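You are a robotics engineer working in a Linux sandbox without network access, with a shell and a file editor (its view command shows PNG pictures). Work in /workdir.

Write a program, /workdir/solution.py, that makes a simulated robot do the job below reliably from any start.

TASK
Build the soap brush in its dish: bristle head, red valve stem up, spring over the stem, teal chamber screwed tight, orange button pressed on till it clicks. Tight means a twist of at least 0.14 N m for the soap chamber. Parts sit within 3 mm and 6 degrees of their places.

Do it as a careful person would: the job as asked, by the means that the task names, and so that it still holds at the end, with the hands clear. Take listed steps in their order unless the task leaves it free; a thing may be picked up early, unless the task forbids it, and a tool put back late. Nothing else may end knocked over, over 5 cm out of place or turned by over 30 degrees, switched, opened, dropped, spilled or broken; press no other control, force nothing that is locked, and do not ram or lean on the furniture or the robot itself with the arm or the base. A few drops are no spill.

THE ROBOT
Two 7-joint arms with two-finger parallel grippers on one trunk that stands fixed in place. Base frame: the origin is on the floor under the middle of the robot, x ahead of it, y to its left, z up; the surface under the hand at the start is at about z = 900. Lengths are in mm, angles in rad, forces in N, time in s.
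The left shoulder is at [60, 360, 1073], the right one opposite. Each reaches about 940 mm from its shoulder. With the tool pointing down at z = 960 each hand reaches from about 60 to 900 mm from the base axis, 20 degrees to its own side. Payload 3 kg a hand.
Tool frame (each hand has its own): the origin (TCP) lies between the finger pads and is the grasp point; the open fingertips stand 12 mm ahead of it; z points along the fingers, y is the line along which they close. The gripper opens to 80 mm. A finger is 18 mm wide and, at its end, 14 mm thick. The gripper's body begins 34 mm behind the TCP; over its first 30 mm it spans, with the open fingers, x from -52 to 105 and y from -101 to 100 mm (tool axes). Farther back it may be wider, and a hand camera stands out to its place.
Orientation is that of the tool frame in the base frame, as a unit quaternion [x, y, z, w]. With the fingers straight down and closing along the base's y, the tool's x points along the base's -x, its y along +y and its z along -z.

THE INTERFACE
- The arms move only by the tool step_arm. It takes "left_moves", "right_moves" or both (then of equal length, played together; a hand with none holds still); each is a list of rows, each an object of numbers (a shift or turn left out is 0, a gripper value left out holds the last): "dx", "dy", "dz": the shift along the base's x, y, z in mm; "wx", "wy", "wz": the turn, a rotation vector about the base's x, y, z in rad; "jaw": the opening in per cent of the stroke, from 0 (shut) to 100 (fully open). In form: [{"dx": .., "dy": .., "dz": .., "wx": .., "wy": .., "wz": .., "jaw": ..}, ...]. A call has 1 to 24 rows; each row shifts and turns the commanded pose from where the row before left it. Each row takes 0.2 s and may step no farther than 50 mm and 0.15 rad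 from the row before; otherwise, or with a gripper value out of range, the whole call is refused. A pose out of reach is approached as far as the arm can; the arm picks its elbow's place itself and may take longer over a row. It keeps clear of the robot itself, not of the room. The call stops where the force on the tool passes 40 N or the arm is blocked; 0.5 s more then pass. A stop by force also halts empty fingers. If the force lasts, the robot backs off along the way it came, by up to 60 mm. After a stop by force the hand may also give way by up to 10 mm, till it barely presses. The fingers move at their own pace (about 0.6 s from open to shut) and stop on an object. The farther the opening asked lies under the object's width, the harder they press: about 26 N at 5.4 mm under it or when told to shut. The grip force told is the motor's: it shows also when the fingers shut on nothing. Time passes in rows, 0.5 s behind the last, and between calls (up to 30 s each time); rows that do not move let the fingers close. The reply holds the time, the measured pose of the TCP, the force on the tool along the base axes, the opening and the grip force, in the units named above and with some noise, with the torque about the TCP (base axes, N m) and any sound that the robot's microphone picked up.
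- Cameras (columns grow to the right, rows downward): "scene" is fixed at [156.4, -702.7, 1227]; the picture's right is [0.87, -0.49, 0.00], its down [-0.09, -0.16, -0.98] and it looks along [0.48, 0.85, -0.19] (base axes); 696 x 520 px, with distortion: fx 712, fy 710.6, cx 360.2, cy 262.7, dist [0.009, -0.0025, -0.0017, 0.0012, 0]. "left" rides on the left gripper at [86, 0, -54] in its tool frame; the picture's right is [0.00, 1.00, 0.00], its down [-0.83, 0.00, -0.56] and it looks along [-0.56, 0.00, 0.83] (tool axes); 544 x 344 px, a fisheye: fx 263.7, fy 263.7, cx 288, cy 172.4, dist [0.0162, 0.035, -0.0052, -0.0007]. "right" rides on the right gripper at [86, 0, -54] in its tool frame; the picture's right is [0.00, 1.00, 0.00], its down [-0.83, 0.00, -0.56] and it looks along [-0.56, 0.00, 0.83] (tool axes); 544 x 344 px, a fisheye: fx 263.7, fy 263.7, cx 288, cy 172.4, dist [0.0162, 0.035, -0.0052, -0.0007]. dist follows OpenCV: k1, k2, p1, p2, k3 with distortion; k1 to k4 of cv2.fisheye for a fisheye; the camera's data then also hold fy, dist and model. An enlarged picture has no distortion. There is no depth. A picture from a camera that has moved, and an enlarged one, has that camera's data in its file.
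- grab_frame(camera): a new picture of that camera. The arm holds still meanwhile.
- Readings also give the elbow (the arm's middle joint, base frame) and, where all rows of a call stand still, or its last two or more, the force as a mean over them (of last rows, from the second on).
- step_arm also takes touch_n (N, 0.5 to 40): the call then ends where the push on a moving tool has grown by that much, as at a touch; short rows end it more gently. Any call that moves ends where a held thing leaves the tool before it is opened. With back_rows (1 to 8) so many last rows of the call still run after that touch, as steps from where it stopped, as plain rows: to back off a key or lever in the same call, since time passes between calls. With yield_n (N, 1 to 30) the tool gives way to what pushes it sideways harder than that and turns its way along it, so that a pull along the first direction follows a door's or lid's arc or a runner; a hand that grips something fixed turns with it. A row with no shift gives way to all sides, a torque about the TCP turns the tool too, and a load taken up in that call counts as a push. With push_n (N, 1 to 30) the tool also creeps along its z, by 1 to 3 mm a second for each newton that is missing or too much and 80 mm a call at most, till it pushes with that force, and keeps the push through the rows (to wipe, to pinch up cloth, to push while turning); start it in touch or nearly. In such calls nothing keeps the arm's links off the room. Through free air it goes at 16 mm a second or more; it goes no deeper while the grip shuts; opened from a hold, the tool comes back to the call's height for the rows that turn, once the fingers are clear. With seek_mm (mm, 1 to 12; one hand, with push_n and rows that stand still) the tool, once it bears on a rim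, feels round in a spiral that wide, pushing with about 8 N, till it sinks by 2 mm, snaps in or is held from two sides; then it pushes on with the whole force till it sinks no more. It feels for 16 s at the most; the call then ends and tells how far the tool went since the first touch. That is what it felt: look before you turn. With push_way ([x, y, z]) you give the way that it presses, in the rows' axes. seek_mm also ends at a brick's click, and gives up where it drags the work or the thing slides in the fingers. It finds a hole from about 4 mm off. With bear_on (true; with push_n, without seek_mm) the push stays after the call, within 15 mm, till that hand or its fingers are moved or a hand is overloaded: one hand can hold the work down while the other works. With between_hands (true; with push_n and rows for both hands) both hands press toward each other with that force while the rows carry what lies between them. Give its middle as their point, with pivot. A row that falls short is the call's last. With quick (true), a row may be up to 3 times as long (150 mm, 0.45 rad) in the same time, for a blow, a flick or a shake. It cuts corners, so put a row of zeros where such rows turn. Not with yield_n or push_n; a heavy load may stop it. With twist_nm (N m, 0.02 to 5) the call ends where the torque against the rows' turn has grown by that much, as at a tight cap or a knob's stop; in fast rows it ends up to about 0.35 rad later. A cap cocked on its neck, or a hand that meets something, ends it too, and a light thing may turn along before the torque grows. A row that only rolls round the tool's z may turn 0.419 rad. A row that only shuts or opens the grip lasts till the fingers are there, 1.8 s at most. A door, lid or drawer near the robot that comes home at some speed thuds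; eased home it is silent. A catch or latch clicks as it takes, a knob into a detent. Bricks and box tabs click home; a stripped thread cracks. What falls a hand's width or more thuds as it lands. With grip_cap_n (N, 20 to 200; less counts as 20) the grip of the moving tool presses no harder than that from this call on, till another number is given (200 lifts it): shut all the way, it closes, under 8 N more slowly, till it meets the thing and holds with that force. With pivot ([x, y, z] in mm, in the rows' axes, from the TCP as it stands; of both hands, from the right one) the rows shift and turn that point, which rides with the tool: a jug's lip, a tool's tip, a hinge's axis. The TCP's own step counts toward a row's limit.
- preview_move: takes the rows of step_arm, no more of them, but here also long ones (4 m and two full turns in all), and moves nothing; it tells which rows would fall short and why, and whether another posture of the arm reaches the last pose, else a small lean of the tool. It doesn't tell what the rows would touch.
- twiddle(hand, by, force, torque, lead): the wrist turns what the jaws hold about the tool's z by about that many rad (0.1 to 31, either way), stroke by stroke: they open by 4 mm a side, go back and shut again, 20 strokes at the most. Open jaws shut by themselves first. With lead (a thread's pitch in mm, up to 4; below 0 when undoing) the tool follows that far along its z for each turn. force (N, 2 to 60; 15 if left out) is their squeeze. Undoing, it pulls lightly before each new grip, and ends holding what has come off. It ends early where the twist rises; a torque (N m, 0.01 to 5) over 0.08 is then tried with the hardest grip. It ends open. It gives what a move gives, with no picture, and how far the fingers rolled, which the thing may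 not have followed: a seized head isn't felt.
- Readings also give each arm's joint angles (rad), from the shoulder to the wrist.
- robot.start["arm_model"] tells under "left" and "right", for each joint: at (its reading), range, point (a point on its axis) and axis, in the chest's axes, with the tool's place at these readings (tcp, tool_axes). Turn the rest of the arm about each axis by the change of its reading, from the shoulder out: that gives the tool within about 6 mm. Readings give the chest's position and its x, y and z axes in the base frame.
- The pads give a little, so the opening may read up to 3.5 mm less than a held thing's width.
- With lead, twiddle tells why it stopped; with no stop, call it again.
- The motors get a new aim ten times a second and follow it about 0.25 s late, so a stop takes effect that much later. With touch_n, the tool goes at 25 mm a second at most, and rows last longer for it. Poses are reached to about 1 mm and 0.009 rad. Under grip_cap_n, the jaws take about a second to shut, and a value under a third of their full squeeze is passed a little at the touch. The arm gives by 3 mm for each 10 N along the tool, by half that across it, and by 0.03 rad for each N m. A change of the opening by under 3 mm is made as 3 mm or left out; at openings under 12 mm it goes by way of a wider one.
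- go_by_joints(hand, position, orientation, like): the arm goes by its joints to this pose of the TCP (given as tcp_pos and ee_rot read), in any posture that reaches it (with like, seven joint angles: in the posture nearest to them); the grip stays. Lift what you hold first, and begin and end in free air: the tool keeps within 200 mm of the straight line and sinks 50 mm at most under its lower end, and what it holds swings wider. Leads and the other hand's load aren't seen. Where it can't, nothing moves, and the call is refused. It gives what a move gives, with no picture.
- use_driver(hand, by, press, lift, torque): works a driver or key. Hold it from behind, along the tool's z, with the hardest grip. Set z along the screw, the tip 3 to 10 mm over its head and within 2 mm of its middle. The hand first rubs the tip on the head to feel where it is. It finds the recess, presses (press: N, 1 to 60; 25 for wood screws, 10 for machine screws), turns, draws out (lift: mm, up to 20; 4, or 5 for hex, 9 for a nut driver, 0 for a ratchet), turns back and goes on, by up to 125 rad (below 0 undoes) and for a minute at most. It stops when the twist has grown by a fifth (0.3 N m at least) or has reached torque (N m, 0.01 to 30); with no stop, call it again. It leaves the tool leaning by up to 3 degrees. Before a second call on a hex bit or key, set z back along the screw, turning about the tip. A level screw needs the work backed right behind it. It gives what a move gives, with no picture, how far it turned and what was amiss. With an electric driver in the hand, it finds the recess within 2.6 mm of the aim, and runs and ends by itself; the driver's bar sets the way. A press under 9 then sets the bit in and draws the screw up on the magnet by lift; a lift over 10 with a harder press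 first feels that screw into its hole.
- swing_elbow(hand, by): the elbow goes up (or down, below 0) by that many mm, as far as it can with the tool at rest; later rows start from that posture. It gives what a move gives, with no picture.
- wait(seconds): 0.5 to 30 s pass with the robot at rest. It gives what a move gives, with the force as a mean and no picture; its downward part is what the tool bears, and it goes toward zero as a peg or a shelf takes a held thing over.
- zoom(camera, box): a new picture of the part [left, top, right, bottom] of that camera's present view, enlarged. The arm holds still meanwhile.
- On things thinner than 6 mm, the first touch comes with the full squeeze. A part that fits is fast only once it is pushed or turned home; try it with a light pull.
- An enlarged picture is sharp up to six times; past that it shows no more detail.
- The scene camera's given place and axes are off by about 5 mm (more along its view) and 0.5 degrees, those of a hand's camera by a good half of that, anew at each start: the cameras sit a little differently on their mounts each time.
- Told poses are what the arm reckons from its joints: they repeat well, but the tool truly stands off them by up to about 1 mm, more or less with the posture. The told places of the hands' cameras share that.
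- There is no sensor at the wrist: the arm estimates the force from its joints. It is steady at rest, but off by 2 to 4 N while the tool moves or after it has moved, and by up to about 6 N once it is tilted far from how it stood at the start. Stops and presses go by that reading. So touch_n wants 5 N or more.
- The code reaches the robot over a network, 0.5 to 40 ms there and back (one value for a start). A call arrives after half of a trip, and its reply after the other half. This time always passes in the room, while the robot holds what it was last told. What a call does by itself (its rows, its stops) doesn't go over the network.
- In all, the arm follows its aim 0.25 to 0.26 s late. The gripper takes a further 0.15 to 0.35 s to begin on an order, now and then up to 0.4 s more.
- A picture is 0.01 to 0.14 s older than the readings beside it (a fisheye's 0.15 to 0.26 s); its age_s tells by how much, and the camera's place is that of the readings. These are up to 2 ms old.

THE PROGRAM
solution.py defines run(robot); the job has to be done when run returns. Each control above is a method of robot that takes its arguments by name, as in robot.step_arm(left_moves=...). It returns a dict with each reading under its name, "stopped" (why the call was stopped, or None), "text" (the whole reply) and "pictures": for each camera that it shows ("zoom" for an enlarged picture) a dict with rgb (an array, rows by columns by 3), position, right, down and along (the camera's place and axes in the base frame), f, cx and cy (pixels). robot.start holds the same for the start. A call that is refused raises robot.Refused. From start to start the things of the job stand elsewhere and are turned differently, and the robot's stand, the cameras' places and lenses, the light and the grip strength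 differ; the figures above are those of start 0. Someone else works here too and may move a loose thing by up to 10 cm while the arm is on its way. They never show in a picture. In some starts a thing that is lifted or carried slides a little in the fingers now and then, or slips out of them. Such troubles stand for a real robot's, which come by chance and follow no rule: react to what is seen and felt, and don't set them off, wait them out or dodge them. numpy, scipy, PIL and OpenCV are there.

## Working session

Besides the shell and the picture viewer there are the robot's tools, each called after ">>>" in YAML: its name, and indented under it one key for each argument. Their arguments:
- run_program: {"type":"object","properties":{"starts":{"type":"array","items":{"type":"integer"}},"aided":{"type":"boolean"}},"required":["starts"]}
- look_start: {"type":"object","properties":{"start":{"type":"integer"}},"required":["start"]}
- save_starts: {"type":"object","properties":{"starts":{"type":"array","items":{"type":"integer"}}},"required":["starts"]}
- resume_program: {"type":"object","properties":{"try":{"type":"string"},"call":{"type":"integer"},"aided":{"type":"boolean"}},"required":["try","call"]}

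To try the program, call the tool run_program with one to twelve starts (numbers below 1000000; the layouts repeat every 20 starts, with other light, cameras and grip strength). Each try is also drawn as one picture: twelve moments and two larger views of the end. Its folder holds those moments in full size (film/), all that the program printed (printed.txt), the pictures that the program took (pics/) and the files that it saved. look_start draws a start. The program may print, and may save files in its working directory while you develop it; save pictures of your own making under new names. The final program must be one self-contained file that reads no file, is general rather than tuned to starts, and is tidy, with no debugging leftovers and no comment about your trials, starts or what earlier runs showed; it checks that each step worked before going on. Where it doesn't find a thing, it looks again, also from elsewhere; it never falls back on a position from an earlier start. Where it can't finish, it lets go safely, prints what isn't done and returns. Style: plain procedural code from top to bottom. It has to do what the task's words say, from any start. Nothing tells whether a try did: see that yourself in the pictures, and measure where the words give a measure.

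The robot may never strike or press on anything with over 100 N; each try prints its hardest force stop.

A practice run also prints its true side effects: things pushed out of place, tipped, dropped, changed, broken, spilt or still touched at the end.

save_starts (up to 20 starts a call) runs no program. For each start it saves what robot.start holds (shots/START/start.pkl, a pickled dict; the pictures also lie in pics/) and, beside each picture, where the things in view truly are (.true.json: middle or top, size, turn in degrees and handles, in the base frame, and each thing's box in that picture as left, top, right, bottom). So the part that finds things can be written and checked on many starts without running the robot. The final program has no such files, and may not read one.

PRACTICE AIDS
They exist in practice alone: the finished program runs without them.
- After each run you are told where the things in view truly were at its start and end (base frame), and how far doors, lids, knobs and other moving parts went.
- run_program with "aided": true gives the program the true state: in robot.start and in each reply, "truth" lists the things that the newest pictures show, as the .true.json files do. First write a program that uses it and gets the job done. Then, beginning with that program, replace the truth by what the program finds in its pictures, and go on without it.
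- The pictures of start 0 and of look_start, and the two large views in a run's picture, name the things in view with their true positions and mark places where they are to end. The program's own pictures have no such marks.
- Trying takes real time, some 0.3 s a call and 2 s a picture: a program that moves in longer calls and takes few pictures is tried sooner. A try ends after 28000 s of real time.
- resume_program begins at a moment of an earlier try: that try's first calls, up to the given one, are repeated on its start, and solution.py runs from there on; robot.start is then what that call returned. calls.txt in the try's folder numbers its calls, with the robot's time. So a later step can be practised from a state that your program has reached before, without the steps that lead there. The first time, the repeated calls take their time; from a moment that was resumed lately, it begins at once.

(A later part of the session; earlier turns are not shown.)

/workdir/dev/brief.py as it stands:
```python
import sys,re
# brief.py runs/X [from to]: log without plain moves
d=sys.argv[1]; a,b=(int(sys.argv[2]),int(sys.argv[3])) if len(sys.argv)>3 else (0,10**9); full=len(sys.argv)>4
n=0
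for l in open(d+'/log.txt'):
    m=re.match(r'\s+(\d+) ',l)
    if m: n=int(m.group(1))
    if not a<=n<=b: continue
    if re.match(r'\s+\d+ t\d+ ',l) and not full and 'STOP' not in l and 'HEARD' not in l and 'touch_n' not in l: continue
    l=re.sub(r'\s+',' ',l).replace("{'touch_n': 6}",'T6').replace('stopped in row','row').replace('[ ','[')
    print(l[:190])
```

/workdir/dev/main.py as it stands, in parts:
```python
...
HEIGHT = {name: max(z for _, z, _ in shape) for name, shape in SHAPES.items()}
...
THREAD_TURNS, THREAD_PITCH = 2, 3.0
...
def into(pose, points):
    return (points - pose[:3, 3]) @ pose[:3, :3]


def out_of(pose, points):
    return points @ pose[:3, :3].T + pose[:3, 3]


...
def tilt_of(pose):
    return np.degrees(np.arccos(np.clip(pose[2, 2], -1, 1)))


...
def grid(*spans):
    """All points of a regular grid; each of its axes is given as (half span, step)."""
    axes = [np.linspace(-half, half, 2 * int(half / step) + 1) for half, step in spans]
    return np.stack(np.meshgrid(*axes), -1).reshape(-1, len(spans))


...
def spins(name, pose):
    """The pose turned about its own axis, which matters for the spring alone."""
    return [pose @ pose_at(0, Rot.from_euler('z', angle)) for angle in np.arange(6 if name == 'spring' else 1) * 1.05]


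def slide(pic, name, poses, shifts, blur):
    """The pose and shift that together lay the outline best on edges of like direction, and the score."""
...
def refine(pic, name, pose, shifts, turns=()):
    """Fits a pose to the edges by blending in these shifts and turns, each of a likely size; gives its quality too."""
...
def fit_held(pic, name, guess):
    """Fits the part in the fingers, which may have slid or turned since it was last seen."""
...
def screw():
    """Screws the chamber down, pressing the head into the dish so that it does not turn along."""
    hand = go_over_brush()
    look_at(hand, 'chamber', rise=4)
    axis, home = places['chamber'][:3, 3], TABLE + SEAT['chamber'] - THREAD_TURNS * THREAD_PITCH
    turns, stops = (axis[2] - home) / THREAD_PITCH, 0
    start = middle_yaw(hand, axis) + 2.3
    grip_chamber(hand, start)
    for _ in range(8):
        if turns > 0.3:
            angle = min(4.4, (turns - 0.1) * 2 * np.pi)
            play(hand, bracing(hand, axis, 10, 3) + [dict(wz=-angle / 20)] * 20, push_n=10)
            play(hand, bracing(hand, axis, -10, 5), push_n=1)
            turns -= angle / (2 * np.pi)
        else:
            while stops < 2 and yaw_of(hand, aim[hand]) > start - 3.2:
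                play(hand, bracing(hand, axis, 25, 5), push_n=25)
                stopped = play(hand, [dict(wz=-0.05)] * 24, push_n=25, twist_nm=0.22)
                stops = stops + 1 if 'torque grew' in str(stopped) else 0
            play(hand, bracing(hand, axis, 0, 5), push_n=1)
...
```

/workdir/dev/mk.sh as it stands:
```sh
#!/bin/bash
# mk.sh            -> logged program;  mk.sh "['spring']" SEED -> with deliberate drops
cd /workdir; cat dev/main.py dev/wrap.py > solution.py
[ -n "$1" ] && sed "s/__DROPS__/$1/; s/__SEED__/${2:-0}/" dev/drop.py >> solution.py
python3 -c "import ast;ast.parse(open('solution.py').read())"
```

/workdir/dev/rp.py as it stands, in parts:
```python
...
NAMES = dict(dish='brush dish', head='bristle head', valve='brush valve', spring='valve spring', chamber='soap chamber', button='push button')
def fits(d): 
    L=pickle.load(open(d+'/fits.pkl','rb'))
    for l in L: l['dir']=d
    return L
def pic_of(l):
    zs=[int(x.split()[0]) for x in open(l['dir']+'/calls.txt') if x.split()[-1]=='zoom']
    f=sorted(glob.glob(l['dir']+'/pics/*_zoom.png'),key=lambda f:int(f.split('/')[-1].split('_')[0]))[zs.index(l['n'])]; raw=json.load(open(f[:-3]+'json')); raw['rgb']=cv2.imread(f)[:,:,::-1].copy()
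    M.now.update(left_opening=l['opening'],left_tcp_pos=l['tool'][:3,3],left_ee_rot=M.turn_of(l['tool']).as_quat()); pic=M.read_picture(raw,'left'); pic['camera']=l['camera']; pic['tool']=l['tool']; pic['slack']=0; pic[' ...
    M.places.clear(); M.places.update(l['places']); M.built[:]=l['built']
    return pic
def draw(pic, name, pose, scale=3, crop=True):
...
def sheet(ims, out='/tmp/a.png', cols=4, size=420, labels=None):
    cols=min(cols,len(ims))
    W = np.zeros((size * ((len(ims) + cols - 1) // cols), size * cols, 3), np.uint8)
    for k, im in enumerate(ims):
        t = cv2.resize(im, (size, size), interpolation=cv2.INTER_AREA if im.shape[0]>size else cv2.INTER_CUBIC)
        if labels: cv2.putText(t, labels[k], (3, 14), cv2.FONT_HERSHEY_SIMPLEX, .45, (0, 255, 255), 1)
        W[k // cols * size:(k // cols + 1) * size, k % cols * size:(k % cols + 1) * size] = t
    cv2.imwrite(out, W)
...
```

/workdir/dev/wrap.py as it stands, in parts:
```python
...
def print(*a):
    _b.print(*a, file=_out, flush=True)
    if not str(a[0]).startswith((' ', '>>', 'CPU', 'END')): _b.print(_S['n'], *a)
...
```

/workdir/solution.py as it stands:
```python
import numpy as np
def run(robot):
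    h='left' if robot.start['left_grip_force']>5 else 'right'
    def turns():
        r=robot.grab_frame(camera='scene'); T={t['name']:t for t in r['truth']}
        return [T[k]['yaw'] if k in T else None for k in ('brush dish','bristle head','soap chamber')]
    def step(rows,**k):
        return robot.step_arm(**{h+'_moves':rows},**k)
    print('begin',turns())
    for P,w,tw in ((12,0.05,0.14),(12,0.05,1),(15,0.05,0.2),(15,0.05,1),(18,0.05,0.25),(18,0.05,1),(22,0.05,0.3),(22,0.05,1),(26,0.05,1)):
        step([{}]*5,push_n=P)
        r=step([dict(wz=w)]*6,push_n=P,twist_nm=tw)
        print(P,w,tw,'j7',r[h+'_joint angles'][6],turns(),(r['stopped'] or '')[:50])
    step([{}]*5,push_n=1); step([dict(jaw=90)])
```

```bash
cd /workdir && python3 - <<'E'
s=open('dev/main.py').read()
s=s.replace('''    turns, stops = (axis[2] - home) / THREAD_PITCH, 0
''','''    # It is run a little past the end of its thread under a light push, and then tightened under a firm one.
    turns, stops = min((axis[2] - home) / THREAD_PITCH + 0.15, THREAD_TURNS) + 0.06, 0
''')
s=s.replace('''        if turns > 0.3:
            angle = min(4.4, (turns - 0.1) * 2 * np.pi)
''','''        if turns > 0.05:
            angle = min(4.4, turns * 2 * np.pi)
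''')
open('dev/main.py','w').write(s)
E
dev/mk.sh; python3 dev/brief.py runs/037_start44 52 85 | cut -c1-170
```

```text
 52 fit_resting spring q1.11 [741.7 45.6 900.0 t0.0] true [741 46 900-924 t0] 0.2s 
 54 t88 l n18 T6 [741.4 45.5 921. ] yaw20 lean0.2 o24.5 F[1.6 0.9 -0.4] Tz0.06 
>> put spring 
 56 t90 l n6 [741.4 45.8 1013.3] yaw20 lean0.3 o0.0 F[0.9 0. -0.3] Tz-0.08 STOP row 4 (left hand): the held thing left the tool; the commanded pose is now the measured on
Trouble: the spring slipped out of the fingers. 
>> free_hands 
>> review 
 59 fit_resting dish q1.05 [593.4 -14.6 900.0 t0.0] true [593 -14 900-916 t0] 0.1s 
 60 fit_askew head q0.94 [594.4 -14.2 905.0 t0.0] true [594 -14 905-951 t0] 0.2s 
 61 fit_askew valve q1.07 [594.9 -14.5 939.0 t0.0] true [595 -14 939-983 t0] 0.1s 
 62 fit_askew spring q0.00 [585.8 -10.8 957.0 t0.0] true [742 46 900-924 t0] 6.7s 
>> search 
 65 spot spring q1.03 [743.9 45.1 900.0 t0.0] true [742 46 900-924 t0] 12.9s 
>> pick spring 
 68 fit_resting spring q1.17 [742.5 45.4 900.0 t0.0] true [742 46 900-924 t0] 0.3s 
 70 fit_resting spring q1.07 [742.7 45.2 900.0 t0.0] true [742 46 900-924 t0] 0.3s 
 72 fit_resting spring q1.09 [743.3 45.7 900.0 t0.0] true [742 46 900-924 t0] 0.2s 
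 74 t134 l n18 T6 [743.2 45.6 920.7] yaw20 lean0.2 o24.1 F[1.6 0.9 -1.1] Tz0.09 
>> put spring 
 78 fit_held spring q0.97 [594.2 -14.5 1004.1 t0.1] true [594 -14 1005-1029 t0] held [-0.1 -0.5 21.4] guess [-0.1 -0. 20.7] 0.1s 
 78 fit_near valve q0.93 [595.0 -14.4 939.0 t0.0] true [595 -14 939-983 t0] 0.1s 
 80 t144 l n13 T6 [595.3 -14.1 977.3] yaw-35 lean0.1 o13.9 F[-0.4 0.6 0.3] Tz0.06 STOP row 13 (left 
 83 fit_askew spring q0.99 [594.5 -13.9 957.0 t0.0] true [595 -14 957-981 t0] 0.2s 
>> pick chamber 
```

>>> run_program:
  starts: [50,51,52,53,54,55,56,57,58,59]
  aided: true

```text
start 50: the program ran to its end; ended at 269 s after 170 calls; force stops 0; side effects: none; picture: runs/041_start50/film.png
truly, at the start (base frame, mm): brush dish middle [407.0, 13.0, 908.0], turned -151.0 degrees; bristle head middle [365.0, 135.0, 923.0], turned -60.0 degrees; brush valve middle [320.0, 73.0, 922.0], turned 177.0 degrees; valve spring middle [588.0, 69.0, 912.0], turned -135.0 degrees; soap chamber middle [479.0, 155.0, 926.0], turned -126.0 degrees; push button middle [641.0, 15.0, 912.0], turned 99.0 degrees; kitchen scale tare button middle [584.0, 189.0, 919.0], slid to -0.0 (shut 0.0, open 2.0); kitchen scale middle [601.0, 290.0, 909.0], turned -42.0 degrees; mug of coffee middle [902.0, -67.0, 947.0], turned -75.0 degrees; knob middle [749.0, 495.0, 1175.0], turned -45.0 degrees; dish cloth middle [754.0, 87.0, 904.0], its own corners [[621.0, 87.0, 903.0], [755.0, -47.0, 904.0], [886.0, 89.0, 903.0], [754.0, 217.0, 903.0]], 100% lying open; kitchen roll middle [749.0, 495.0, 1024.0], turned -45.0 degrees; dial middle [955.0, 50.0, 948.0], turned to 0.0 degrees (shut 0.0, open 355.0); blender speed dial middle [861.0, 182.0, 985.0], turned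 to 0.0 degrees (shut 0.0, open 120.0)
truly, at the end (base frame, mm): brush dish middle [408.0, 13.0, 908.0], turned -153.0 degrees; bristle head middle [408.0, 14.0, 928.0], turned -22.0 degrees; brush valve middle [408.0, 14.0, 961.0], turned 49.0 degrees; valve spring middle [408.0, 14.0, 969.0], turned 176.0 degrees; soap chamber middle [408.0, 14.0, 965.0], turned 122.0 degrees; push button middle [408.0, 14.0, 997.0], turned 127.0 degrees; kitchen scale tare button middle [584.0, 189.0, 919.0], slid to -0.0 (shut 0.0, open 2.0); knob middle [749.0, 495.0, 1175.0], turned -45.0 degrees; kitchen scale middle [601.0, 290.0, 909.0], turned -42.0 degrees; kitchen roll middle [749.0, 495.0, 1024.0], turned -45.0 degrees; dish cloth middle [754.0, 87.0, 904.0], its own corners [[621.0, 87.0, 903.0], [755.0, -47.0, 904.0], [886.0, 89.0, 903.0], [754.0, 217.0, 903.0]], 100% lying open
truly, parts that move: kitchen scale tare button slides from 0 (shut) to 2 (open) mm: -0 at the start, -0 to -0 on the way, -0 at the end; dial turns from 0 (shut) to 355 (open) degrees: 0 at the start, 0 to 0 on the way, 0 at the end; blender speed dial turns from 0 (shut) to 120 (open) degrees: 0 at the start, 0 to 0 on the way, 0 at the end; left crockery cupboard door turns from 0 (shut) to 100 (open) degrees: 0 at the start, 0 to 0 on the way, 0 at the end
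29 Trouble: the head is not where it was seen.
169 The brush is built.

start 51: the program ran to its end; ended at 244 s after 152 calls; force stops 0; side effects: none; picture: runs/041_start51/film.png
truly, at the start (base frame, mm): brush dish middle [418.0, 19.0, 908.0], turned 50.0 degrees; bristle head middle [303.0, 54.0, 923.0], turned 92.0 degrees; brush valve middle [526.0, -166.0, 922.0], turned 89.0 degrees; valve spring middle [586.0, -80.0, 912.0], turned -124.0 degrees; soap chamber middle [485.0, -61.0, 926.0], turned -129.0 degrees; push button middle [545.0, 37.0, 912.0], turned -155.0 degrees; kitchen scale tare button middle [584.0, 118.0, 919.0], slid to -0.0 (shut 0.0, open 2.0); kitchen scale middle [601.0, 219.0, 909.0], turned -42.0 degrees; dish cloth middle [755.0, 16.0, 904.0], its own corners [[621.0, 16.0, 903.0], [755.0, -118.0, 904.0], [886.0, 18.0, 903.0], [755.0, 146.0, 903.0]], 100% lying open; kitchen roll middle [750.0, 424.0, 1024.0], turned -45.0 degrees; milk jug middle [799.0, 269.0, 950.0], turned -135.0 degrees; blender speed dial middle [861.0, 111.0, 985.0], turned to 0.0 degrees (shut 0.0, open 120.0); blender jug middle [944.0, 159.0, 1153.0], turned -45.0 degrees; kitchen roll stand middle [750.0, 424.0, 1037.0], turned -45.0 degrees
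truly, at the end (base frame, mm): brush dish middle [419.0, 18.0, 908.0], turned 46.0 degrees; bristle head middle [420.0, 18.0, 928.0], turned 24.0 degrees; brush valve middle [420.0, 18.0, 961.0], turned 18.0 degrees; valve spring middle [420.0, 18.0, 969.0], turned 170.0 degrees; soap chamber middle [420.0, 18.0, 965.0], turned -175.0 degrees; push button middle [420.0, 18.0, 997.0], turned -165.0 degrees; kitchen scale tare button middle [584.0, 118.0, 919.0], slid to -0.0 (shut 0.0, open 2.0); kitchen scale middle [601.0, 219.0, 909.0], turned -42.0 degrees; dish cloth middle [755.0, 16.0, 904.0], its own corners [[621.0, 16.0, 903.0], [755.0, -118.0, 904.0], [886.0, 18.0, 903.0], [755.0, 146.0, 903.0]], 100% lying open
truly, parts that move: kitchen scale tare button slides from 0 (shut) to 2 (open) mm: -0 at the start, -0 to -0 on the way, -0 at the end; blender speed dial turns from 0 (shut) to 120 (open) degrees: 0 at the start, 0 to 0 on the way, 0 at the end; dial turns from 0 (shut) to 355 (open) degrees: 0 at the start, 0 to 0 on the way, 0 at the end; left crockery cupboard door turns from 0 (shut) to 100 (open) degrees: 0 at the start, 0 to 0 on the way, 0 at the end
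151 The brush is built.

start 52: the program ran to its end; ended at 222 s after 143 calls; force stops 0; side effects: none; picture: runs/041_start52/film.png
truly, at the start (base frame, mm): brush dish middle [455.0, -39.0, 908.0], turned 122.0 degrees; bristle head middle [448.0, 156.0, 923.0], turned 49.0 degrees; brush valve middle [407.0, 34.0, 922.0], turned 62.0 degrees; valve spring middle [551.0, -104.0, 912.0], turned 18.0 degrees; soap chamber middle [633.0, -65.0, 926.0], turned -156.0 degrees; push button middle [564.0, 4.0, 912.0], turned 167.0 degrees; kitchen scale tare button middle [620.0, 154.0, 919.0], slid to -0.0 (shut 0.0, open 2.0); kitchen scale middle [636.0, 255.0, 909.0], turned -42.0 degrees; knob middle [785.0, 460.0, 1175.0], turned -45.0 degrees; kitchen roll middle [785.0, 460.0, 1024.0], turned -45.0 degrees; dish cloth middle [790.0, 51.0, 904.0], its own corners [[656.0, 51.0, 903.0], [790.0, -82.0, 904.0], [922.0, 53.0, 903.0], [790.0, 181.0, 903.0]], 100% lying open; milk jug middle [834.0, 304.0, 950.0], turned -135.0 degrees
truly, at the end (base frame, mm): brush dish middle [455.0, -39.0, 908.0], turned 121.0 degrees; bristle head middle [455.0, -40.0, 928.0], turned -9.0 degrees; brush valve middle [455.0, -40.0, 961.0], turned 18.0 degrees; valve spring middle [455.0, -39.0, 969.0], turned -85.0 degrees; soap chamber middle [455.0, -40.0, 965.0], turned 162.0 degrees; push button middle [455.0, -40.0, 997.0], turned -128.0 degrees; kitchen scale tare button middle [620.0, 154.0, 919.0], slid to -0.0 (shut 0.0, open 2.0); kitchen scale middle [636.0, 255.0, 909.0], turned -42.0 degrees; dish cloth middle [790.0, 51.0, 904.0], its own corners [[656.0, 51.0, 903.0], [790.0, -82.0, 904.0], [922.0, 53.0, 903.0], [790.0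, 181.0, 903.0]], 100% lying open
truly, parts that move: kitchen scale tare button slides from 0 (shut) to 2 (open) mm: -0 at the start, -0 to -0 on the way, -0 at the end; blender speed dial turns from 0 (shut) to 120 (open) degrees: 0 at the start, 0 to 0 on the way, 0 at the end; left crockery cupboard door turns from 0 (shut) to 100 (open) degrees: 0 at the start, 0 to 0 on the way, 0 at the end; dial turns from 0 (shut) to 355 (open) degrees: 0 at the start, 0 to 0 on the way, 0 at the end
142 The brush is built.

start 53: the program ran to its end; ended at 224 s after 137 calls; force stops 0; side effects: none; picture: runs/041_start53/film.png
truly, at the start (base frame, mm): brush dish middle [441.0, 141.0, 908.0], turned 154.0 degrees; bristle head middle [361.0, 218.0, 923.0], turned -177.0 degrees; brush valve middle [535.0, 79.0, 922.0], turned -63.0 degrees; valve spring middle [413.0, -28.0, 912.0], turned -49.0 degrees; soap chamber middle [571.0, -46.0, 926.0], turned -169.0 degrees; push button middle [461.0, -59.0, 912.0], turned 20.0 degrees; knob middle [749.0, 495.0, 1175.0], turned -45.0 degrees; kitchen scale middle [601.0, 290.0, 909.0], turned -42.0 degrees; kitchen scale tare button middle [584.0, 189.0, 919.0], slid to -0.0 (shut 0.0, open 2.0); mug of coffee middle [902.0, -67.0, 947.0], turned -75.0 degrees; kitchen roll middle [749.0, 495.0, 1024.0], turned -45.0 degrees; dish cloth middle [754.0, 87.0, 904.0], its own corners [[621.0, 87.0, 903.0], [755.0, -47.0, 904.0], [886.0, 89.0, 903.0], [754.0, 217.0, 903.0]], 100% lying open; blender lid middle [926.0, 248.0, 1262.0], turned -45.0 degrees; milk jug middle [799.0, 340.0, 950.0], turned -135.0 degrees; blender jug middle [944.0, 230.0, 1153.0], turned -45.0 degrees; kitchen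 roll stand middle [749.0, 495.0, 1037.0], turned -45.0 degrees
truly, at the end (base frame, mm): brush dish middle [441.0, 141.0, 908.0], turned 152.0 degrees; bristle head middle [441.0, 141.0, 928.0], turned 148.0 degrees; brush valve middle [442.0, 141.0, 961.0], turned -93.0 degrees; valve spring middle [442.0, 140.0, 969.0], turned -35.0 degrees; soap chamber middle [441.0, 141.0, 965.0], turned -178.0 degrees; push button middle [442.0, 142.0, 998.0], turned 36.0 degrees; kitchen scale tare button middle [584.0, 189.0, 919.0], slid to -0.0 (shut 0.0, open 2.0); kitchen scale middle [601.0, 290.0, 909.0], turned -42.0 degrees; knob middle [749.0, 495.0, 1175.0], turned -45.0 degrees; dish cloth middle [754.0, 87.0, 904.0], its own corners [[621.0, 87.0, 903.0], [755.0, -47.0, 904.0], [886.0, 89.0, 903.0], [754.0, 217.0, 903.0]], 100% lying open; kitchen roll middle [749.0, 495.0, 1024.0], turned -45.0 degrees
truly, parts that move: kitchen scale tare button slides from 0 (shut) to 2 (open) mm: -0 at the start, -0 to -0 on the way, -0 at the end; dial turns from 0 (shut) to 355 (open) degrees: 0 at the start, 0 to 0 on the way, 0 at the end; blender speed dial turns from 0 (shut) to 120 (open) degrees: 0 at the start, 0 to 0 on the way, 0 at the end; left crockery cupboard door turns from 0 (shut) to 100 (open) degrees: 0 at the start, 0 to 0 on the way, 0 at the end
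136 The brush is built.

start 54: the program ran to its end; ended at 245 s after 158 calls; force stops 0; side effects: none; picture: runs/041_start54/film.png
truly, at the start (base frame, mm): brush dish middle [560.0, -165.0, 908.0], turned -47.0 degrees; bristle head middle [413.0, 92.0, 923.0], turned -18.0 degrees; brush valve middle [462.0, 33.0, 922.0], turned 74.0 degrees; valve spring middle [529.0, -35.0, 912.0], turned 128.0 degrees; soap chamber middle [625.0, -44.0, 926.0], turned -22.0 degrees; push button middle [476.0, -71.0, 912.0], turned 75.0 degrees; kitchen scale tare button middle [584.0, 118.0, 919.0], slid to -0.0 (shut 0.0, open 2.0); kitchen scale middle [601.0, 219.0, 909.0], turned -42.0 degrees; kitchen roll middle [750.0, 424.0, 1024.0], turned -45.0 degrees; milk jug middle [799.0, 269.0, 950.0], turned -135.0 degrees; dish cloth middle [755.0, 16.0, 904.0], its own corners [[621.0, 16.0, 903.0], [755.0, -118.0, 904.0], [886.0, 18.0, 903.0], [755.0, 146.0, 903.0]], 100% lying open; blender speed dial middle [861.0, 111.0, 985.0], turned to 0.0 degrees (shut 0.0, open 120.0); blender jug middle [944.0, 159.0, 1153.0], turned -45.0 degrees; kitchen roll stand middle [750.0, 424.0, 1037.0], turned -45.0 degrees; blender middle [926.0, 177.0, 975.0], turned -45.0 degrees
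truly, at the end (base frame, mm): brush dish middle [560.0, -166.0, 908.0], turned -48.0 degrees; bristle head middle [561.0, -166.0, 928.0], turned -68.0 degrees; brush valve middle [561.0, -166.0, 961.0], turned 25.0 degrees; valve spring middle [561.0, -167.0, 969.0], turned 52.0 degrees; soap chamber middle [561.0, -166.0, 965.0], turned 12.0 degrees; push button middle [561.0, -166.0, 997.0], turned 75.0 degrees; dish cloth middle [755.0, 16.0, 904.0], its own corners [[621.0, 16.0, 903.0], [755.0, -118.0, 904.0], [886.0, 18.0, 903.0], [755.0, 146.0, 903.0]], 100% lying open; kitchen scale tare button middle [584.0, 118.0, 919.0], slid to -0.0 (shut 0.0, open 2.0); mug of coffee middle [902.0, -138.0, 947.0], turned -75.0 degrees; blender speed dial middle [861.0, 111.0, 985.0], turned to 0.0 degrees (shut 0.0, open 120.0)
truly, parts that move: kitchen scale tare button slides from 0 (shut) to 2 (open) mm: -0 at the start, -0 to -0 on the way, -0 at the end; blender speed dial turns from 0 (shut) to 120 (open) degrees: 0 at the start, 0 to 0 on the way, 0 at the end; dial turns from 0 (shut) to 355 (open) degrees: 0 at the start, 0 to 0 on the way, 0 at the end; left crockery cupboard door turns from 0 (shut) to 100 (open) degrees: 0 at the start, 0 to 0 on the way, 0 at the end
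157 The brush is built.

start 55: the program ran to its end; ended at 227 s after 141 calls; force stops 0; side effects: none; picture: runs/041_start55/film.png
truly, at the start (base frame, mm): brush dish middle [424.0, 89.0, 908.0], turned -41.0 degrees; bristle head middle [381.0, 214.0, 923.0], turned 37.0 degrees; brush valve middle [290.0, 109.0, 922.0], turned -68.0 degrees; valve spring middle [380.0, -16.0, 912.0], turned -7.0 degrees; soap chamber middle [546.0, 43.0, 926.0], turned -107.0 degrees; push button middle [457.0, -9.0, 912.0], turned 63.0 degrees; knob middle [750.0, 495.0, 1175.0], turned -45.0 degrees; mug of coffee middle [902.0, -67.0, 947.0], turned -75.0 degrees; dish cloth middle [755.0, 86.0, 904.0], its own corners [[621.0, 86.0, 903.0], [755.0, -47.0, 904.0], [886.0, 89.0, 903.0], [755.0, 217.0, 903.0]], 100% lying open; kitchen scale middle [601.0, 290.0, 909.0], turned -42.0 degrees; kitchen scale tare button middle [584.0, 189.0, 919.0], slid to -0.0 (shut 0.0, open 2.0); kitchen roll middle [750.0, 495.0, 1024.0], turned -45.0 degrees; dial middle [955.0, 49.0, 948.0], turned to 0.0 degrees (shut 0.0, open 355.0); blender speed dial middle [861.0, 182.0, 985.0], turned to 0.0 degrees (shut 0.0, open 120.0); kitchen timer middle [955.0, 49.0, 917.0], turned -45.0 degrees
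truly, at the end (base frame, mm): brush dish middle [424.0, 90.0, 908.0], turned -42.0 degrees; bristle head middle [425.0, 89.0, 928.0], turned -13.0 degrees; brush valve middle [425.0, 89.0, 961.0], turned -121.0 degrees; valve spring middle [424.0, 88.0, 969.0], turned -59.0 degrees; soap chamber middle [425.0, 89.0, 965.0], turned 102.0 degrees; push button middle [425.0, 89.0, 997.0], turned 13.0 degrees; kitchen scale tare button middle [584.0, 189.0, 919.0], slid to -0.0 (shut 0.0, open 2.0); kitchen scale middle [601.0, 290.0, 909.0], turned -42.0 degrees; knob middle [750.0, 495.0, 1175.0], turned -45.0 degrees; dish cloth middle [755.0, 86.0, 904.0], its own corners [[621.0, 86.0, 903.0], [755.0, -47.0, 904.0], [886.0, 89.0, 903.0], [755.0, 217.0, 903.0]], 100% lying open; kitchen roll middle [750.0, 495.0, 1024.0], turned -45.0 degrees
truly, parts that move: kitchen scale tare button slides from 0 (shut) to 2 (open) mm: -0 at the start, -0 to -0 on the way, -0 at the end; dial turns from 0 (shut) to 355 (open) degrees: 0 at the start, 0 to 0 on the way, 0 at the end; blender speed dial turns from 0 (shut) to 120 (open) degrees: 0 at the start, 0 to 0 on the way, 0 at the end; left crockery cupboard door turns from 0 (shut) to 100 (open) degrees: 0 at the start, 0 to 0 on the way, 0 at the end
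140 The brush is built.

start 56: the program ran to its end; ended at 231 s after 135 calls; force stops 0; side effects: none; picture: runs/041_start56/film.png
truly, at the start (base frame, mm): brush dish middle [409.0, 26.0, 908.0], turned -45.0 degrees; bristle head middle [471.0, -148.0, 923.0], turned -158.0 degrees; brush valve middle [450.0, 83.0, 922.0], turned -120.0 degrees; valve spring middle [550.0, -72.0, 912.0], turned 83.0 degrees; soap chamber middle [577.0, -10.0, 926.0], turned 70.0 degrees; push button middle [468.0, -39.0, 912.0], turned -80.0 degrees; kitchen scale middle [601.0, 219.0, 909.0], turned -42.0 degrees; knob middle [749.0, 425.0, 1175.0], turned -45.0 degrees; kitchen scale tare button middle [584.0, 119.0, 919.0], slid to -0.0 (shut 0.0, open 2.0); kitchen roll middle [749.0, 425.0, 1024.0], turned -45.0 degrees; milk jug middle [799.0, 269.0, 950.0], turned -135.0 degrees; dish cloth middle [755.0, 16.0, 904.0], its own corners [[621.0, 16.0, 903.0], [755.0, -117.0, 904.0], [886.0, 18.0, 903.0], [754.0, 146.0, 903.0]], 100% lying open; kitchen roll stand middle [749.0, 425.0, 1037.0], turned -45.0 degrees; blender speed dial middle [861.0, 112.0, 985.0], turned to 0.0 degrees (shut 0.0, open 120.0); blender jug middle [944.0, 159.0, 1153.0], turned -45.0 degrees; mug of coffee middle [902.0, -138.0, 947.0], turned -75.0 degrees
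truly, at the end (base frame, mm): brush dish middle [410.0, 26.0, 908.0], turned -46.0 degrees; bristle head middle [410.0, 26.0, 928.0], turned 137.0 degrees; brush valve middle [411.0, 26.0, 961.0], turned 113.0 degrees; valve spring middle [411.0, 26.0, 969.0], turned 82.0 degrees; soap chamber middle [410.0, 26.0, 965.0], turned -2.0 degrees; push button middle [410.0, 26.0, 997.0], turned 102.0 degrees; kitchen scale tare button middle [584.0, 119.0, 919.0], slid to -0.0 (shut 0.0, open 2.0); kitchen scale middle [601.0, 219.0, 909.0], turned -42.0 degrees; dish cloth middle [755.0, 16.0, 904.0], its own corners [[621.0, 16.0, 903.0], [755.0, -117.0, 904.0], [886.0, 18.0, 903.0], [754.0, 146.0, 903.0]], 100% lying open
truly, parts that move: kitchen scale tare button slides from 0 (shut) to 2 (open) mm: -0 at the start, -0 to -0 on the way, -0 at the end; blender speed dial turns from 0 (shut) to 120 (open) degrees: 0 at the start, 0 to 0 on the way, 0 at the end; dial turns from 0 (shut) to 355 (open) degrees: 0 at the start, 0 to 0 on the way, 0 at the end
134 The brush is built.

start 57: the program ran to its end; ended at 261 s after 166 calls; force stops 0; side effects: none; picture: runs/041_start57/film.png
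truly, at the start (base frame, mm): brush dish middle [436.0, 16.0, 908.0], turned -51.0 degrees; bristle head middle [384.0, 112.0, 923.0], turned -40.0 degrees; brush valve middle [347.0, 64.0, 922.0], turned -91.0 degrees; valve spring middle [608.0, -97.0, 912.0], turned 150.0 degrees; soap chamber middle [547.0, -23.0, 926.0], turned -84.0 degrees; push button middle [517.0, 122.0, 912.0], turned -163.0 degrees; kitchen scale tare button middle [620.0, 154.0, 919.0], slid to -0.0 (shut 0.0, open 2.0); kitchen scale middle [636.0, 255.0, 909.0], turned -42.0 degrees; mug of coffee middle [937.0, -102.0, 947.0], turned -75.0 degrees; dish cloth middle [790.0, 51.0, 904.0], its own corners [[656.0, 51.0, 903.0], [790.0, -82.0, 904.0], [922.0, 54.0, 903.0], [790.0, 182.0, 903.0]], 100% lying open; knob middle [785.0, 460.0, 1175.0], turned -45.0 degrees; kitchen roll middle [785.0, 460.0, 1024.0], turned -45.0 degrees; milk jug middle [834.0, 304.0, 950.0], turned -135.0 degrees; dial middle [990.0, 15.0, 948.0], turned to 0.0 degrees (shut 0.0, open 355.0)
truly, at the end (base frame, mm): brush dish middle [436.0, 15.0, 908.0], turned -52.0 degrees; bristle head middle [436.0, 16.0, 928.0], turned -40.0 degrees; brush valve middle [436.0, 16.0, 961.0], turned -127.0 degrees; valve spring middle [436.0, 15.0, 969.0], turned 79.0 degrees; soap chamber middle [436.0, 16.0, 965.0], turned -166.0 degrees; push button middle [436.0, 16.0, 997.0], turned -164.0 degrees; kitchen scale tare button middle [620.0, 154.0, 919.0], slid to -0.0 (shut 0.0, open 2.0); kitchen scale middle [636.0, 255.0, 909.0], turned -42.0 degrees; dish cloth middle [790.0, 51.0, 904.0], its own corners [[656.0, 51.0, 903.0], [790.0, -82.0, 904.0], [922.0, 54.0, 903.0], [790.0, 182.0, 903.0]], 100%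 lying open
truly, parts that move: kitchen scale tare button slides from 0 (shut) to 2 (open) mm: -0 at the start, -0 to -0 on the way, -0 at the end; dial turns from 0 (shut) to 355 (open) degrees: 0 at the start, 0 to 0 on the way, 0 at the end; blender speed dial turns from 0 (shut) to 120 (open) degrees: 0 at the start, 0 to 0 on the way, 0 at the end
74 Trouble: the chamber is not where it was seen.
165 The brush is built.

start 58: the program ran to its end; ended at 284 s after 166 calls; force stops 0; side effects: none; picture: runs/041_start58/film.png
truly, at the start (base frame, mm): brush dish middle [694.0, 104.0, 908.0], turned -109.0 degrees; bristle head middle [795.0, 221.0, 923.0], turned 129.0 degrees; brush valve middle [608.0, -2.0, 922.0], turned 123.0 degrees; valve spring middle [817.0, -25.0, 912.0], turned 108.0 degrees; soap chamber middle [765.0, -101.0, 926.0], turned 58.0 degrees; push button middle [671.0, -2.0, 912.0], turned 86.0 degrees; mug of coffee middle [940.0, -335.0, 947.0], turned -120.0 degrees
truly, at the end (base frame, mm): brush dish middle [694.0, 104.0, 908.0], turned -111.0 degrees; bristle head middle [695.0, 103.0, 928.0], turned 72.0 degrees; brush valve middle [695.0, 103.0, 961.0], turned 89.0 degrees; valve spring middle [695.0, 103.0, 969.0], turned 90.0 degrees; soap chamber middle [695.0, 103.0, 965.0], turned 7.0 degrees; push button middle [695.0, 103.0, 997.0], turned 124.0 degrees; kitchen scale tare button middle [897.0, 70.0, 919.0], slid to -0.0 (shut 0.0, open 2.0); kitchen scale middle [980.0, 130.0, 909.0], turned -87.0 degrees; dish cloth middle [945.0, -123.0, 904.0], its own corners [[850.0, -28.0, 903.0], [851.0, -217.0, 904.0], [1039.0, -214.0, 903.0], [1037.0, -31.0, 903.0]], 100% lying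 open
truly, parts that move: kitchen scale tare button slides from 0 (shut) to 2 (open) mm: -0 at the start, -0 to -0 on the way, -0 at the end; blender speed dial turns from 0 (shut) to 120 (open) degrees: 0 at the start, 0 to 0 on the way, 0 at the end; left crockery cupboard door turns from 0 (shut) to 100 (open) degrees: 0 at the start, 0 to 0 on the way, 0 at the end; dial turns from 0 (shut) to 355 (open) degrees: 0 at the start, 0 to 0 on the way, 0 at the end
165 The brush is built.

start 59: the program ran to its end; ended at 257 s after 160 calls; force stops 0; side effects: none; picture: runs/041_start59/film.png
truly, at the start (base frame, mm): brush dish middle [471.0, 9.0, 908.0], turned 141.0 degrees; bristle head middle [331.0, 78.0, 923.0], turned -165.0 degrees; brush valve middle [387.0, 161.0, 922.0], turned 83.0 degrees; valve spring middle [573.0, 71.0, 912.0], turned 120.0 degrees; soap chamber middle [596.0, -16.0, 926.0], turned -9.0 degrees; push button middle [525.0, -82.0, 912.0], turned -110.0 degrees; kitchen scale tare button middle [584.0, 189.0, 919.0], slid to -0.0 (shut 0.0, open 2.0); kitchen scale middle [601.0, 290.0, 909.0], turned -42.0 degrees; knob middle [749.0, 495.0, 1175.0], turned -45.0 degrees; kitchen roll middle [749.0, 495.0, 1024.0], turned -45.0 degrees; milk jug middle [799.0, 340.0, 950.0], turned -135.0 degrees; blender speed dial middle [861.0, 182.0, 985.0], turned to 0.0 degrees (shut 0.0, open 120.0); blender jug middle [944.0, 230.0, 1153.0], turned -45.0 degrees; dish cloth middle [754.0, 87.0, 904.0], its own corners [[621.0, 87.0, 903.0], [755.0, -47.0, 904.0], [886.0, 89.0, 903.0], [754.0, 217.0, 903.0]], 100% lying open; kitchen roll stand middle [749.0, 495.0, 1037.0], turned -45.0 degrees; blender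 middle [926.0, 248.0, 975.0], turned -45.0 degrees
truly, at the end (base frame, mm): brush dish middle [472.0, 8.0, 908.0], turned 138.0 degrees; bristle head middle [471.0, 9.0, 928.0], turned 132.0 degrees; brush valve middle [471.0, 8.0, 961.0], turned 9.0 degrees; valve spring middle [471.0, 8.0, 969.0], turned 44.0 degrees; soap chamber middle [471.0, 9.0, 965.0], turned -65.0 degrees; push button middle [471.0, 9.0, 997.0], turned 170.0 degrees; kitchen scale tare button middle [584.0, 189.0, 919.0], slid to -0.0 (shut 0.0, open 2.0); dish cloth middle [754.0, 87.0, 904.0], its own corners [[621.0, 87.0, 903.0], [755.0, -47.0, 904.0], [886.0, 89.0, 903.0], [754.0, 217.0, 903.0]], 100% lying open; kitchen scale middle [601.0, 290.0, 909.0], turned -42.0 degrees
truly, parts that move: kitchen scale tare button slides from 0 (shut) to 2 (open) mm: -0 at the start, -0 to -0 on the way, -0 at the end; blender speed dial turns from 0 (shut) to 120 (open) degrees: 0 at the start, 0 to 0 on the way, 0 at the end; dial turns from 0 (shut) to 355 (open) degrees: 0 at the start, 0 to 0 on the way, 0 at the end
110 Trouble: the fingers did not close on the button.
159 The brush is built.
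```

```bash
cd /workdir; python3 dev/brief.py runs/041_start59 104 125 | cut -c1-150; python3 dev/brief.py runs/041_start58 100 170 | cut -c1-150; for d in runs/037_* runs/041_*; do echo -n "$(grep -c "n4 {'touch_n': 6}" $d/log.txt) "; done
```

```text
 104 fit_resting chamber q0.95 [472.5 9.2 938.7 t0.0] true [472 9 939-991 t0] 0.1s 
>> pick button 
 107 fit_resting button q1.14 [525.4 -81.7 900.0 t0.0] true [525 -82 900-923 t0] 0.1s 
 109 t189 l n20 T6 [525.5 -81.9 918.7] yaw-13 lean0.2 o53.7 F[0. 0.8 0.5] Tz-0.05 
Trouble: the fingers did not close on the button. 
>> free_hands 
>> review 
 114 fit_resting dish q0.97 [472.2 8.6 900.0 t0.0] true [472 8 900-916 t0] 0.2s 
 115 fit_askew head q0.94 [472.3 9.2 905.0 t0.0] true [472 9 905-951 t0] 0.1s 
 116 fit_askew chamber q0.79 [472.4 9.1 938.7 t0.0] true [472 9 939-991 t0] 2.0s 
 117 fit_askew button q0.00 [471.7 9.8 986.0 t0.0] true [564 -159 900-923 t0] 0.7s 
>> search 
 120 spot button q1.13 [564.1 -158.5 900.0 t0.0] true [564 -159 900-923 t0] 1.3s 
>> centre 1.2 
 122 fit_resting dish q0.98 [472.0 8.6 900.0 t0.0] true [472 8 900-916 t0] 0.1s 
 123 fit_resting chamber q0.87 [472.3 8.9 938.7 t0.0] true [472 9 939-991 t0] 0.1s 
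>> pick button 
 111 t214 l n24 {'push_n': 25, 'twist_nm': 0.22} [694.8 104.3 967.6] yaw58 lean0.4 o51.3 F[1.7 0.1 2.9] Tz-0.03 STOP row 4 (left h 
 113 t218 l n24 {'push_n': 25, 'twist_nm': 0.22} [694.7 103. 967.6] yaw48 lean0.8 o51.3 F[2.1 -2.2 5.3] Tz0.0 STOP row 5 (left h 
 118 fit_resting chamber q1.12 [696.1 103.2 939.2 t0.0] true [696 104 939-991 t0] 0.2s 
>> centre 1.2 
 119 fit_resting dish q1.16 [694.7 103.3 900.0 t0.0] true [694 104 900-916 t0] 0.1s 
 120 fit_resting chamber q1.11 [696.2 103.2 939.2 t0.0] true [696 104 939-991 t0] 0.1s 
 122 t228 l n10 T6 [697. 103.3 968.2] yaw-22 lean0.3 o72.6 F[1.6 -0.4 2.7] Tz-0.01 
 126 t234 l n4 T6 [695.6 103.4 968.4] yaw-22 lean0.2 o51.3 F[0.9 -1.4 1. ] Tz-0.07 STOP row 4 (left h 
 130 fit_resting dish q1.12 [694.6 102.9 900.0 t0.0] true [694 104 900-916 t0] 0.1s 
 131 fit_resting chamber q1.23 [695.1 103.4 939.2 t0.0] true [695 104 939-991 t0] 0.2s 
>> pick button 
 134 fit_resting button q1.23 [670.6 -2.4 900.0 t0.0] true [671 -2 900-923 t0] 0.1s 
 136 t246 l n20 T6 [670.8 -1.9 919.6] yaw-61 lean0.2 o54.3 F[-0.1 -1.8 0.6] Tz-0.06 
>> put button 
 140 fit_held button q0.96 [693.3 104.5 1015.3 t1.6] true [695 105 1014-1037 t0] held [1.9 -0. 18.2] guess [-0.5 0. 19.6] 0.9s 
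 140 fit_near chamber q1.11 [695.3 103.4 939.2 t0.0] true [695 104 939-991 t0] 0.1s 
 142 t257 l n7 T6 [696.9 102.7 1005.8] yaw-22 lean1.0 o38.4 F[-0.5 0.2 2.7] Tz-0.02 STOP row 7 (left h 
 145 fit_askew button q1.11 [697.3 102.3 986.0 t0.0] true [697 103 986-1010 t0] 0.1s 
>> press 
 146 fit_resting button q1.23 [697.1 102.5 986.3 t0.0] true [697 103 986-1010 t0] 0.1s 
 149 t266 l n16 {'touch_n': 12} [697.4 102.4 1021.3] yaw-22 lean0.3 o0.0 F[-1.2 -0.1 -1.1] Tz-0.01 STOP row 15 (left HEARD snap 
>> centre 1.5 
 152 fit_resting dish q1.14 [694.8 102.8 900.0 t0.0] true [694 104 900-916 t0] 0.1s 
 153 fit_resting chamber q1.30 [697.0 102.4 939.2 t0.0] true [697 103 939-991 t0] 0.1s 
 155 t273 l n12 T6 [696.7 102.8 976.9] yaw-22 lean0.3 o71.8 F[0.8 -0.1 0.7] Tz0.09 
 159 t278 l n4 T6 [694.7 102.7 977. ] yaw-22 lean0.2 o50.9 F[-0.5 -1.4 0.2] Tz0.13 STOP row 4 (left h 
 163 fit_resting dish q1.21 [694.6 103.1 900.0 t0.0] true [694 104 900-916 t0] 0.2s 
 164 fit_resting chamber q1.30 [694.4 102.8 939.2 t0.0] true [695 103 939-991 t0] 0.1s 
 165 fit_askew button q1.11 [694.5 102.8 985.1 t0.0] true [695 103 985-1009 t0] 0.2s 
The brush is built. 
>> free_hands 
CPU 35.617755298 {'tight', 'clicked'} 
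END dish[694 104 900-916 t0] head[695 103 905-951 t0] valve[695 103 939-983 t0] spring[695 103 957-981 t0] chamber[695 103 939-991 t0] button[695 103 
0 2 0 1 1 1 1 1 0 1 1 1 0 1 1 0 0 1 2 1 
```

View /workdir/runs/041_start58/film.png

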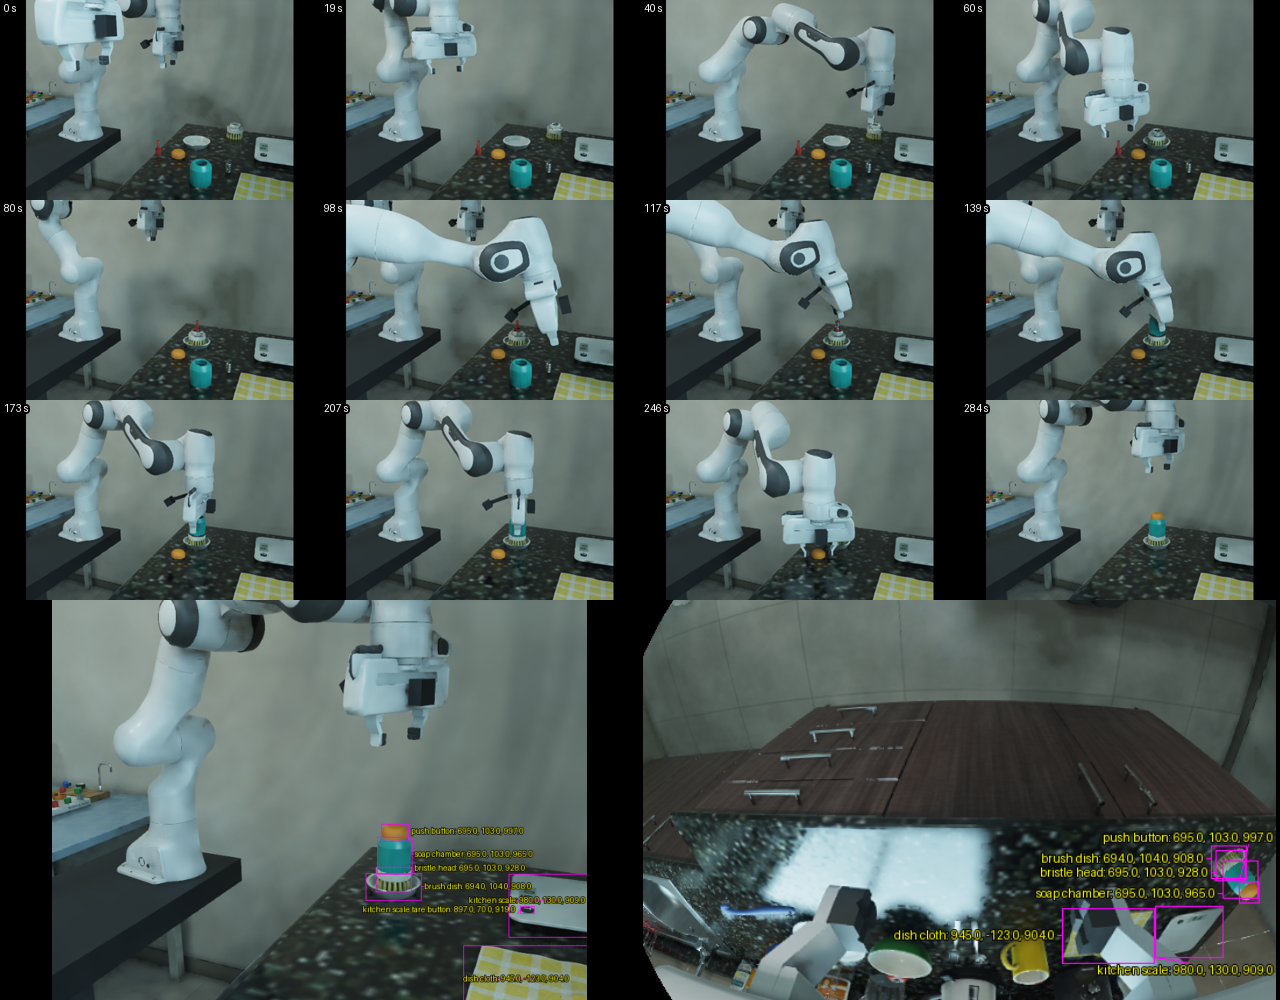

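```bash
cd /workdir && cat > dev/heldstat.py <<'E'
import sys; sys.path.insert(0,'dev')
from rp import *
want=sys.argv[1].split(','); ims=[];lab=[]
for d in sys.argv[2:]:
    for l in fits(d):
        if l['f']=='fit_held' and l['name'] in want:
            name=l['name']; t=l['truth'].get(NAMES[name]); guess=l['args'][0]
            true=M.into(l['tool'],np.array(t['centre']))
            mid=lambda p:M.into(l['tool'],M.out_of(p,M.HEIGHT[name]/2*M.UP))
            pic=pic_of(l); x,y,z=pic['tool'][:3,:3].T
            sinking = guess[:3, 2] if abs(guess[:3, 2] @ z) > 0.7 else z
            p,_=M.slide(pic,name,M.spins(name,guess),M.grid((0.7, 0.35), (1.4, 0.35)) @ [y, sinking], 2.0); p,q=M.refine(pic,name,p,[0.5*y,0.5*sinking])
            new,qn=M.fit_held(pic,name,guess)
            e=mid(new)-true
            if len(want)==1 or np.linalg.norm(mid(guess)-true)>1.6 or np.linalg.norm(e)>1.6 or np.linalg.norm((new-p)[:3,3])>0.01:
                print(d[5:],l['n'],name,'o%.1f'%l['opening'],'guess err',(mid(guess)-true).round(1),'first q%.2f d%.1f'%(q,np.linalg.norm((p-guess)[:3,3])),'final q%.2f err'%qn,e.round(1),'t%.1f/%s'%(M.tilt_of(new),t['tilt']))
            if np.linalg.norm(e)>1.6: ims+=[draw(pic,name,p),draw(pic,name,new)]; lab+=[d[5:]+' first','final']
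if ims: sheet(ims[:8],labels=lab)
E
python3 dev/heldstat.py button runs/031_* runs/032_* runs/034_start5 runs/035_start14 runs/037_* runs/041_*
```

```text
031_start22 144 button o37.4 guess err [0.2 1.1 0.5] first q0.99 d0.8 final q0.99 err [ 0.1  1.2 -0.2] t0.1/0
031_start24 137 button o37.5 guess err [ 0.1 -0.2  0.2] first q0.82 d0.5 final q0.82 err [ 0.1 -0.3 -0.3] t0.2/0
031_start27 126 button o37.6 guess err [ 0.7  0.1 -0.3] first q0.81 d0.6 final q0.81 err [ 0.7  0.2 -0.9] t0.3/0
031_start28 201 button o37.0 guess err [-0.2 -0.1  0.4] first q0.80 d1.0 final q0.80 err [-0.2  0.2 -0.5] t0.1/0
031_start34 137 button o37.0 guess err [-0.4 -0.6 -0. ] first q0.74 d0.1 final q0.74 err [-0.4 -0.6 -0.1] t0.4/0
031_start37 114 button o36.8 guess err [ 0.3 -0.2  0.3] first q0.74 d0.4 final q0.74 err [ 0.3 -0.  -0. ] t0.0/0
032_start5 236 button o36.8 guess err [-0.2  0.2 -0. ] first q0.61 d0.5 final q1.04 err [ 1.7  0.2 -1.4] t1.3/0
034_start5 302 button o36.8 guess err [ 0.1 -0.1  0.7] first q0.74 d0.5 final q0.74 err [0.1 0.1 0.4] t0.1/0
035_start14 280 button o37.2 guess err [ 0.2 -0.4 -0.2] first q0.92 d0.7 final q0.92 err [ 0.2 -0.6 -0.9] t0.1/0
037_start40 132 button o37.1 guess err [-0.3 -0.6  0.1] first q0.67 d0.5 final q0.67 err [-0.3 -0.7 -0.4] t0.2/0
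037_start41 141 button o37.1 guess err [-0.8  0.4  0.1] first q0.59 d0.4 final q0.90 err [ 0.7  1.  -0.6] t1.0/0
037_start42 128 button o36.7 guess err [ 0.1 -0.4  0.2] first q0.69 d0.8 final q0.69 err [-0.  -1.1 -0.1] t0.2/1
037_start43 143 button o36.8 guess err [-0.   0.1  0.3] first q0.72 d0.5 final q0.72 err [-0.  -0.1 -0.2] t0.4/0
037_start44 158 button o38.4 guess err [-0.1  0.5 -0.1] first q0.77 d0.3 final q0.77 err [-0.1  0.5 -0.4] t0.4/1
037_start45 128 button o36.8 guess err [-0.1 -0.5 -0.3] first q0.84 d0.5 final q0.84 err [-0.1 -0.1 -0.6] t0.3/0
037_start46 130 button o37.2 guess err [0.1 0.2 0. ] first q0.66 d0.4 final q0.66 err [0.1 0.6 0.2] t0.2/0
037_start47 128 button o37.8 guess err [-0.4  0.6  0.4] first q0.99 d0.7 final q0.99 err [-0.4  0.8 -0.2] t0.4/1
037_start48 119 button o37.6 guess err [0.2 0.  0.5] first q0.66 d0.2 final q0.66 err [ 0.2 -0.   0.2] t0.2/1
037_start49 144 button o38.5 guess err [-1.  -0.4  0.5] first q0.48 d0.3 final q0.69 err [ 0.8  0.  -0.3] t1.1/1
041_start50 139 button o37.0 guess err [-0.9  0.1  0.2] first q0.48 d0.7 final q0.94 err [ 1.5  0.3 -1. ] t1.7/0
041_start50 144 button o38.6 guess err [ 1.1  0.5 -1.1] first q0.90 d0.0 final q0.90 err [ 1.1  0.5 -1. ] t0.4/2
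041_start51 137 button o37.0 guess err [-0.  -0.2  0.4] first q0.66 d0.7 final q0.66 err [-0.  -0.4 -0.3] t0.4/0
041_start52 128 button o36.9 guess err [0.1 0.7 0.6] first q0.72 d0.8 final q0.72 err [ 0.1  0.5 -0.1] t0.1/0
041_start53 128 button o37.1 guess err [-0.6  0.1  0.7] first q0.90 d0.6 final q0.90 err [-0.6  0.1  0. ] t0.2/0
041_start54 143 button o37.2 guess err [ 0.4 -0.1 -0.1] first q0.71 d0.5 final q0.71 err [ 0.4 -0.1 -0.6] t0.0/0
041_start55 126 button o38.4 guess err [-0.   0.   0.4] first q0.67 d0.2 final q0.67 err [-0.  -0.1  0.2] t0.1/0
041_start56 120 button o38.5 guess err [-0.   0.  -0.5] first q0.71 d0.4 final q0.71 err [-0.1 -0.1 -0.9] t0.1/0
041_start57 140 button o36.7 guess err [0.3 0.2 0.5] first q0.86 d1.5 final q0.94 err [ 1.1  0.1 -1.7] t2.2/0
041_start58 140 button o36.5 guess err [-0.6 -1.1  0.4] first q0.58 d0.5 final q0.96 err [ 1.4 -1.1 -1. ] t1.6/0
041_start59 134 button o38.4 guess err [-0.1 -0.5  0.2] first q0.54 d0.4 final q0.60 err [ 1.2 -0.3 -0.5] t1.3/1
```

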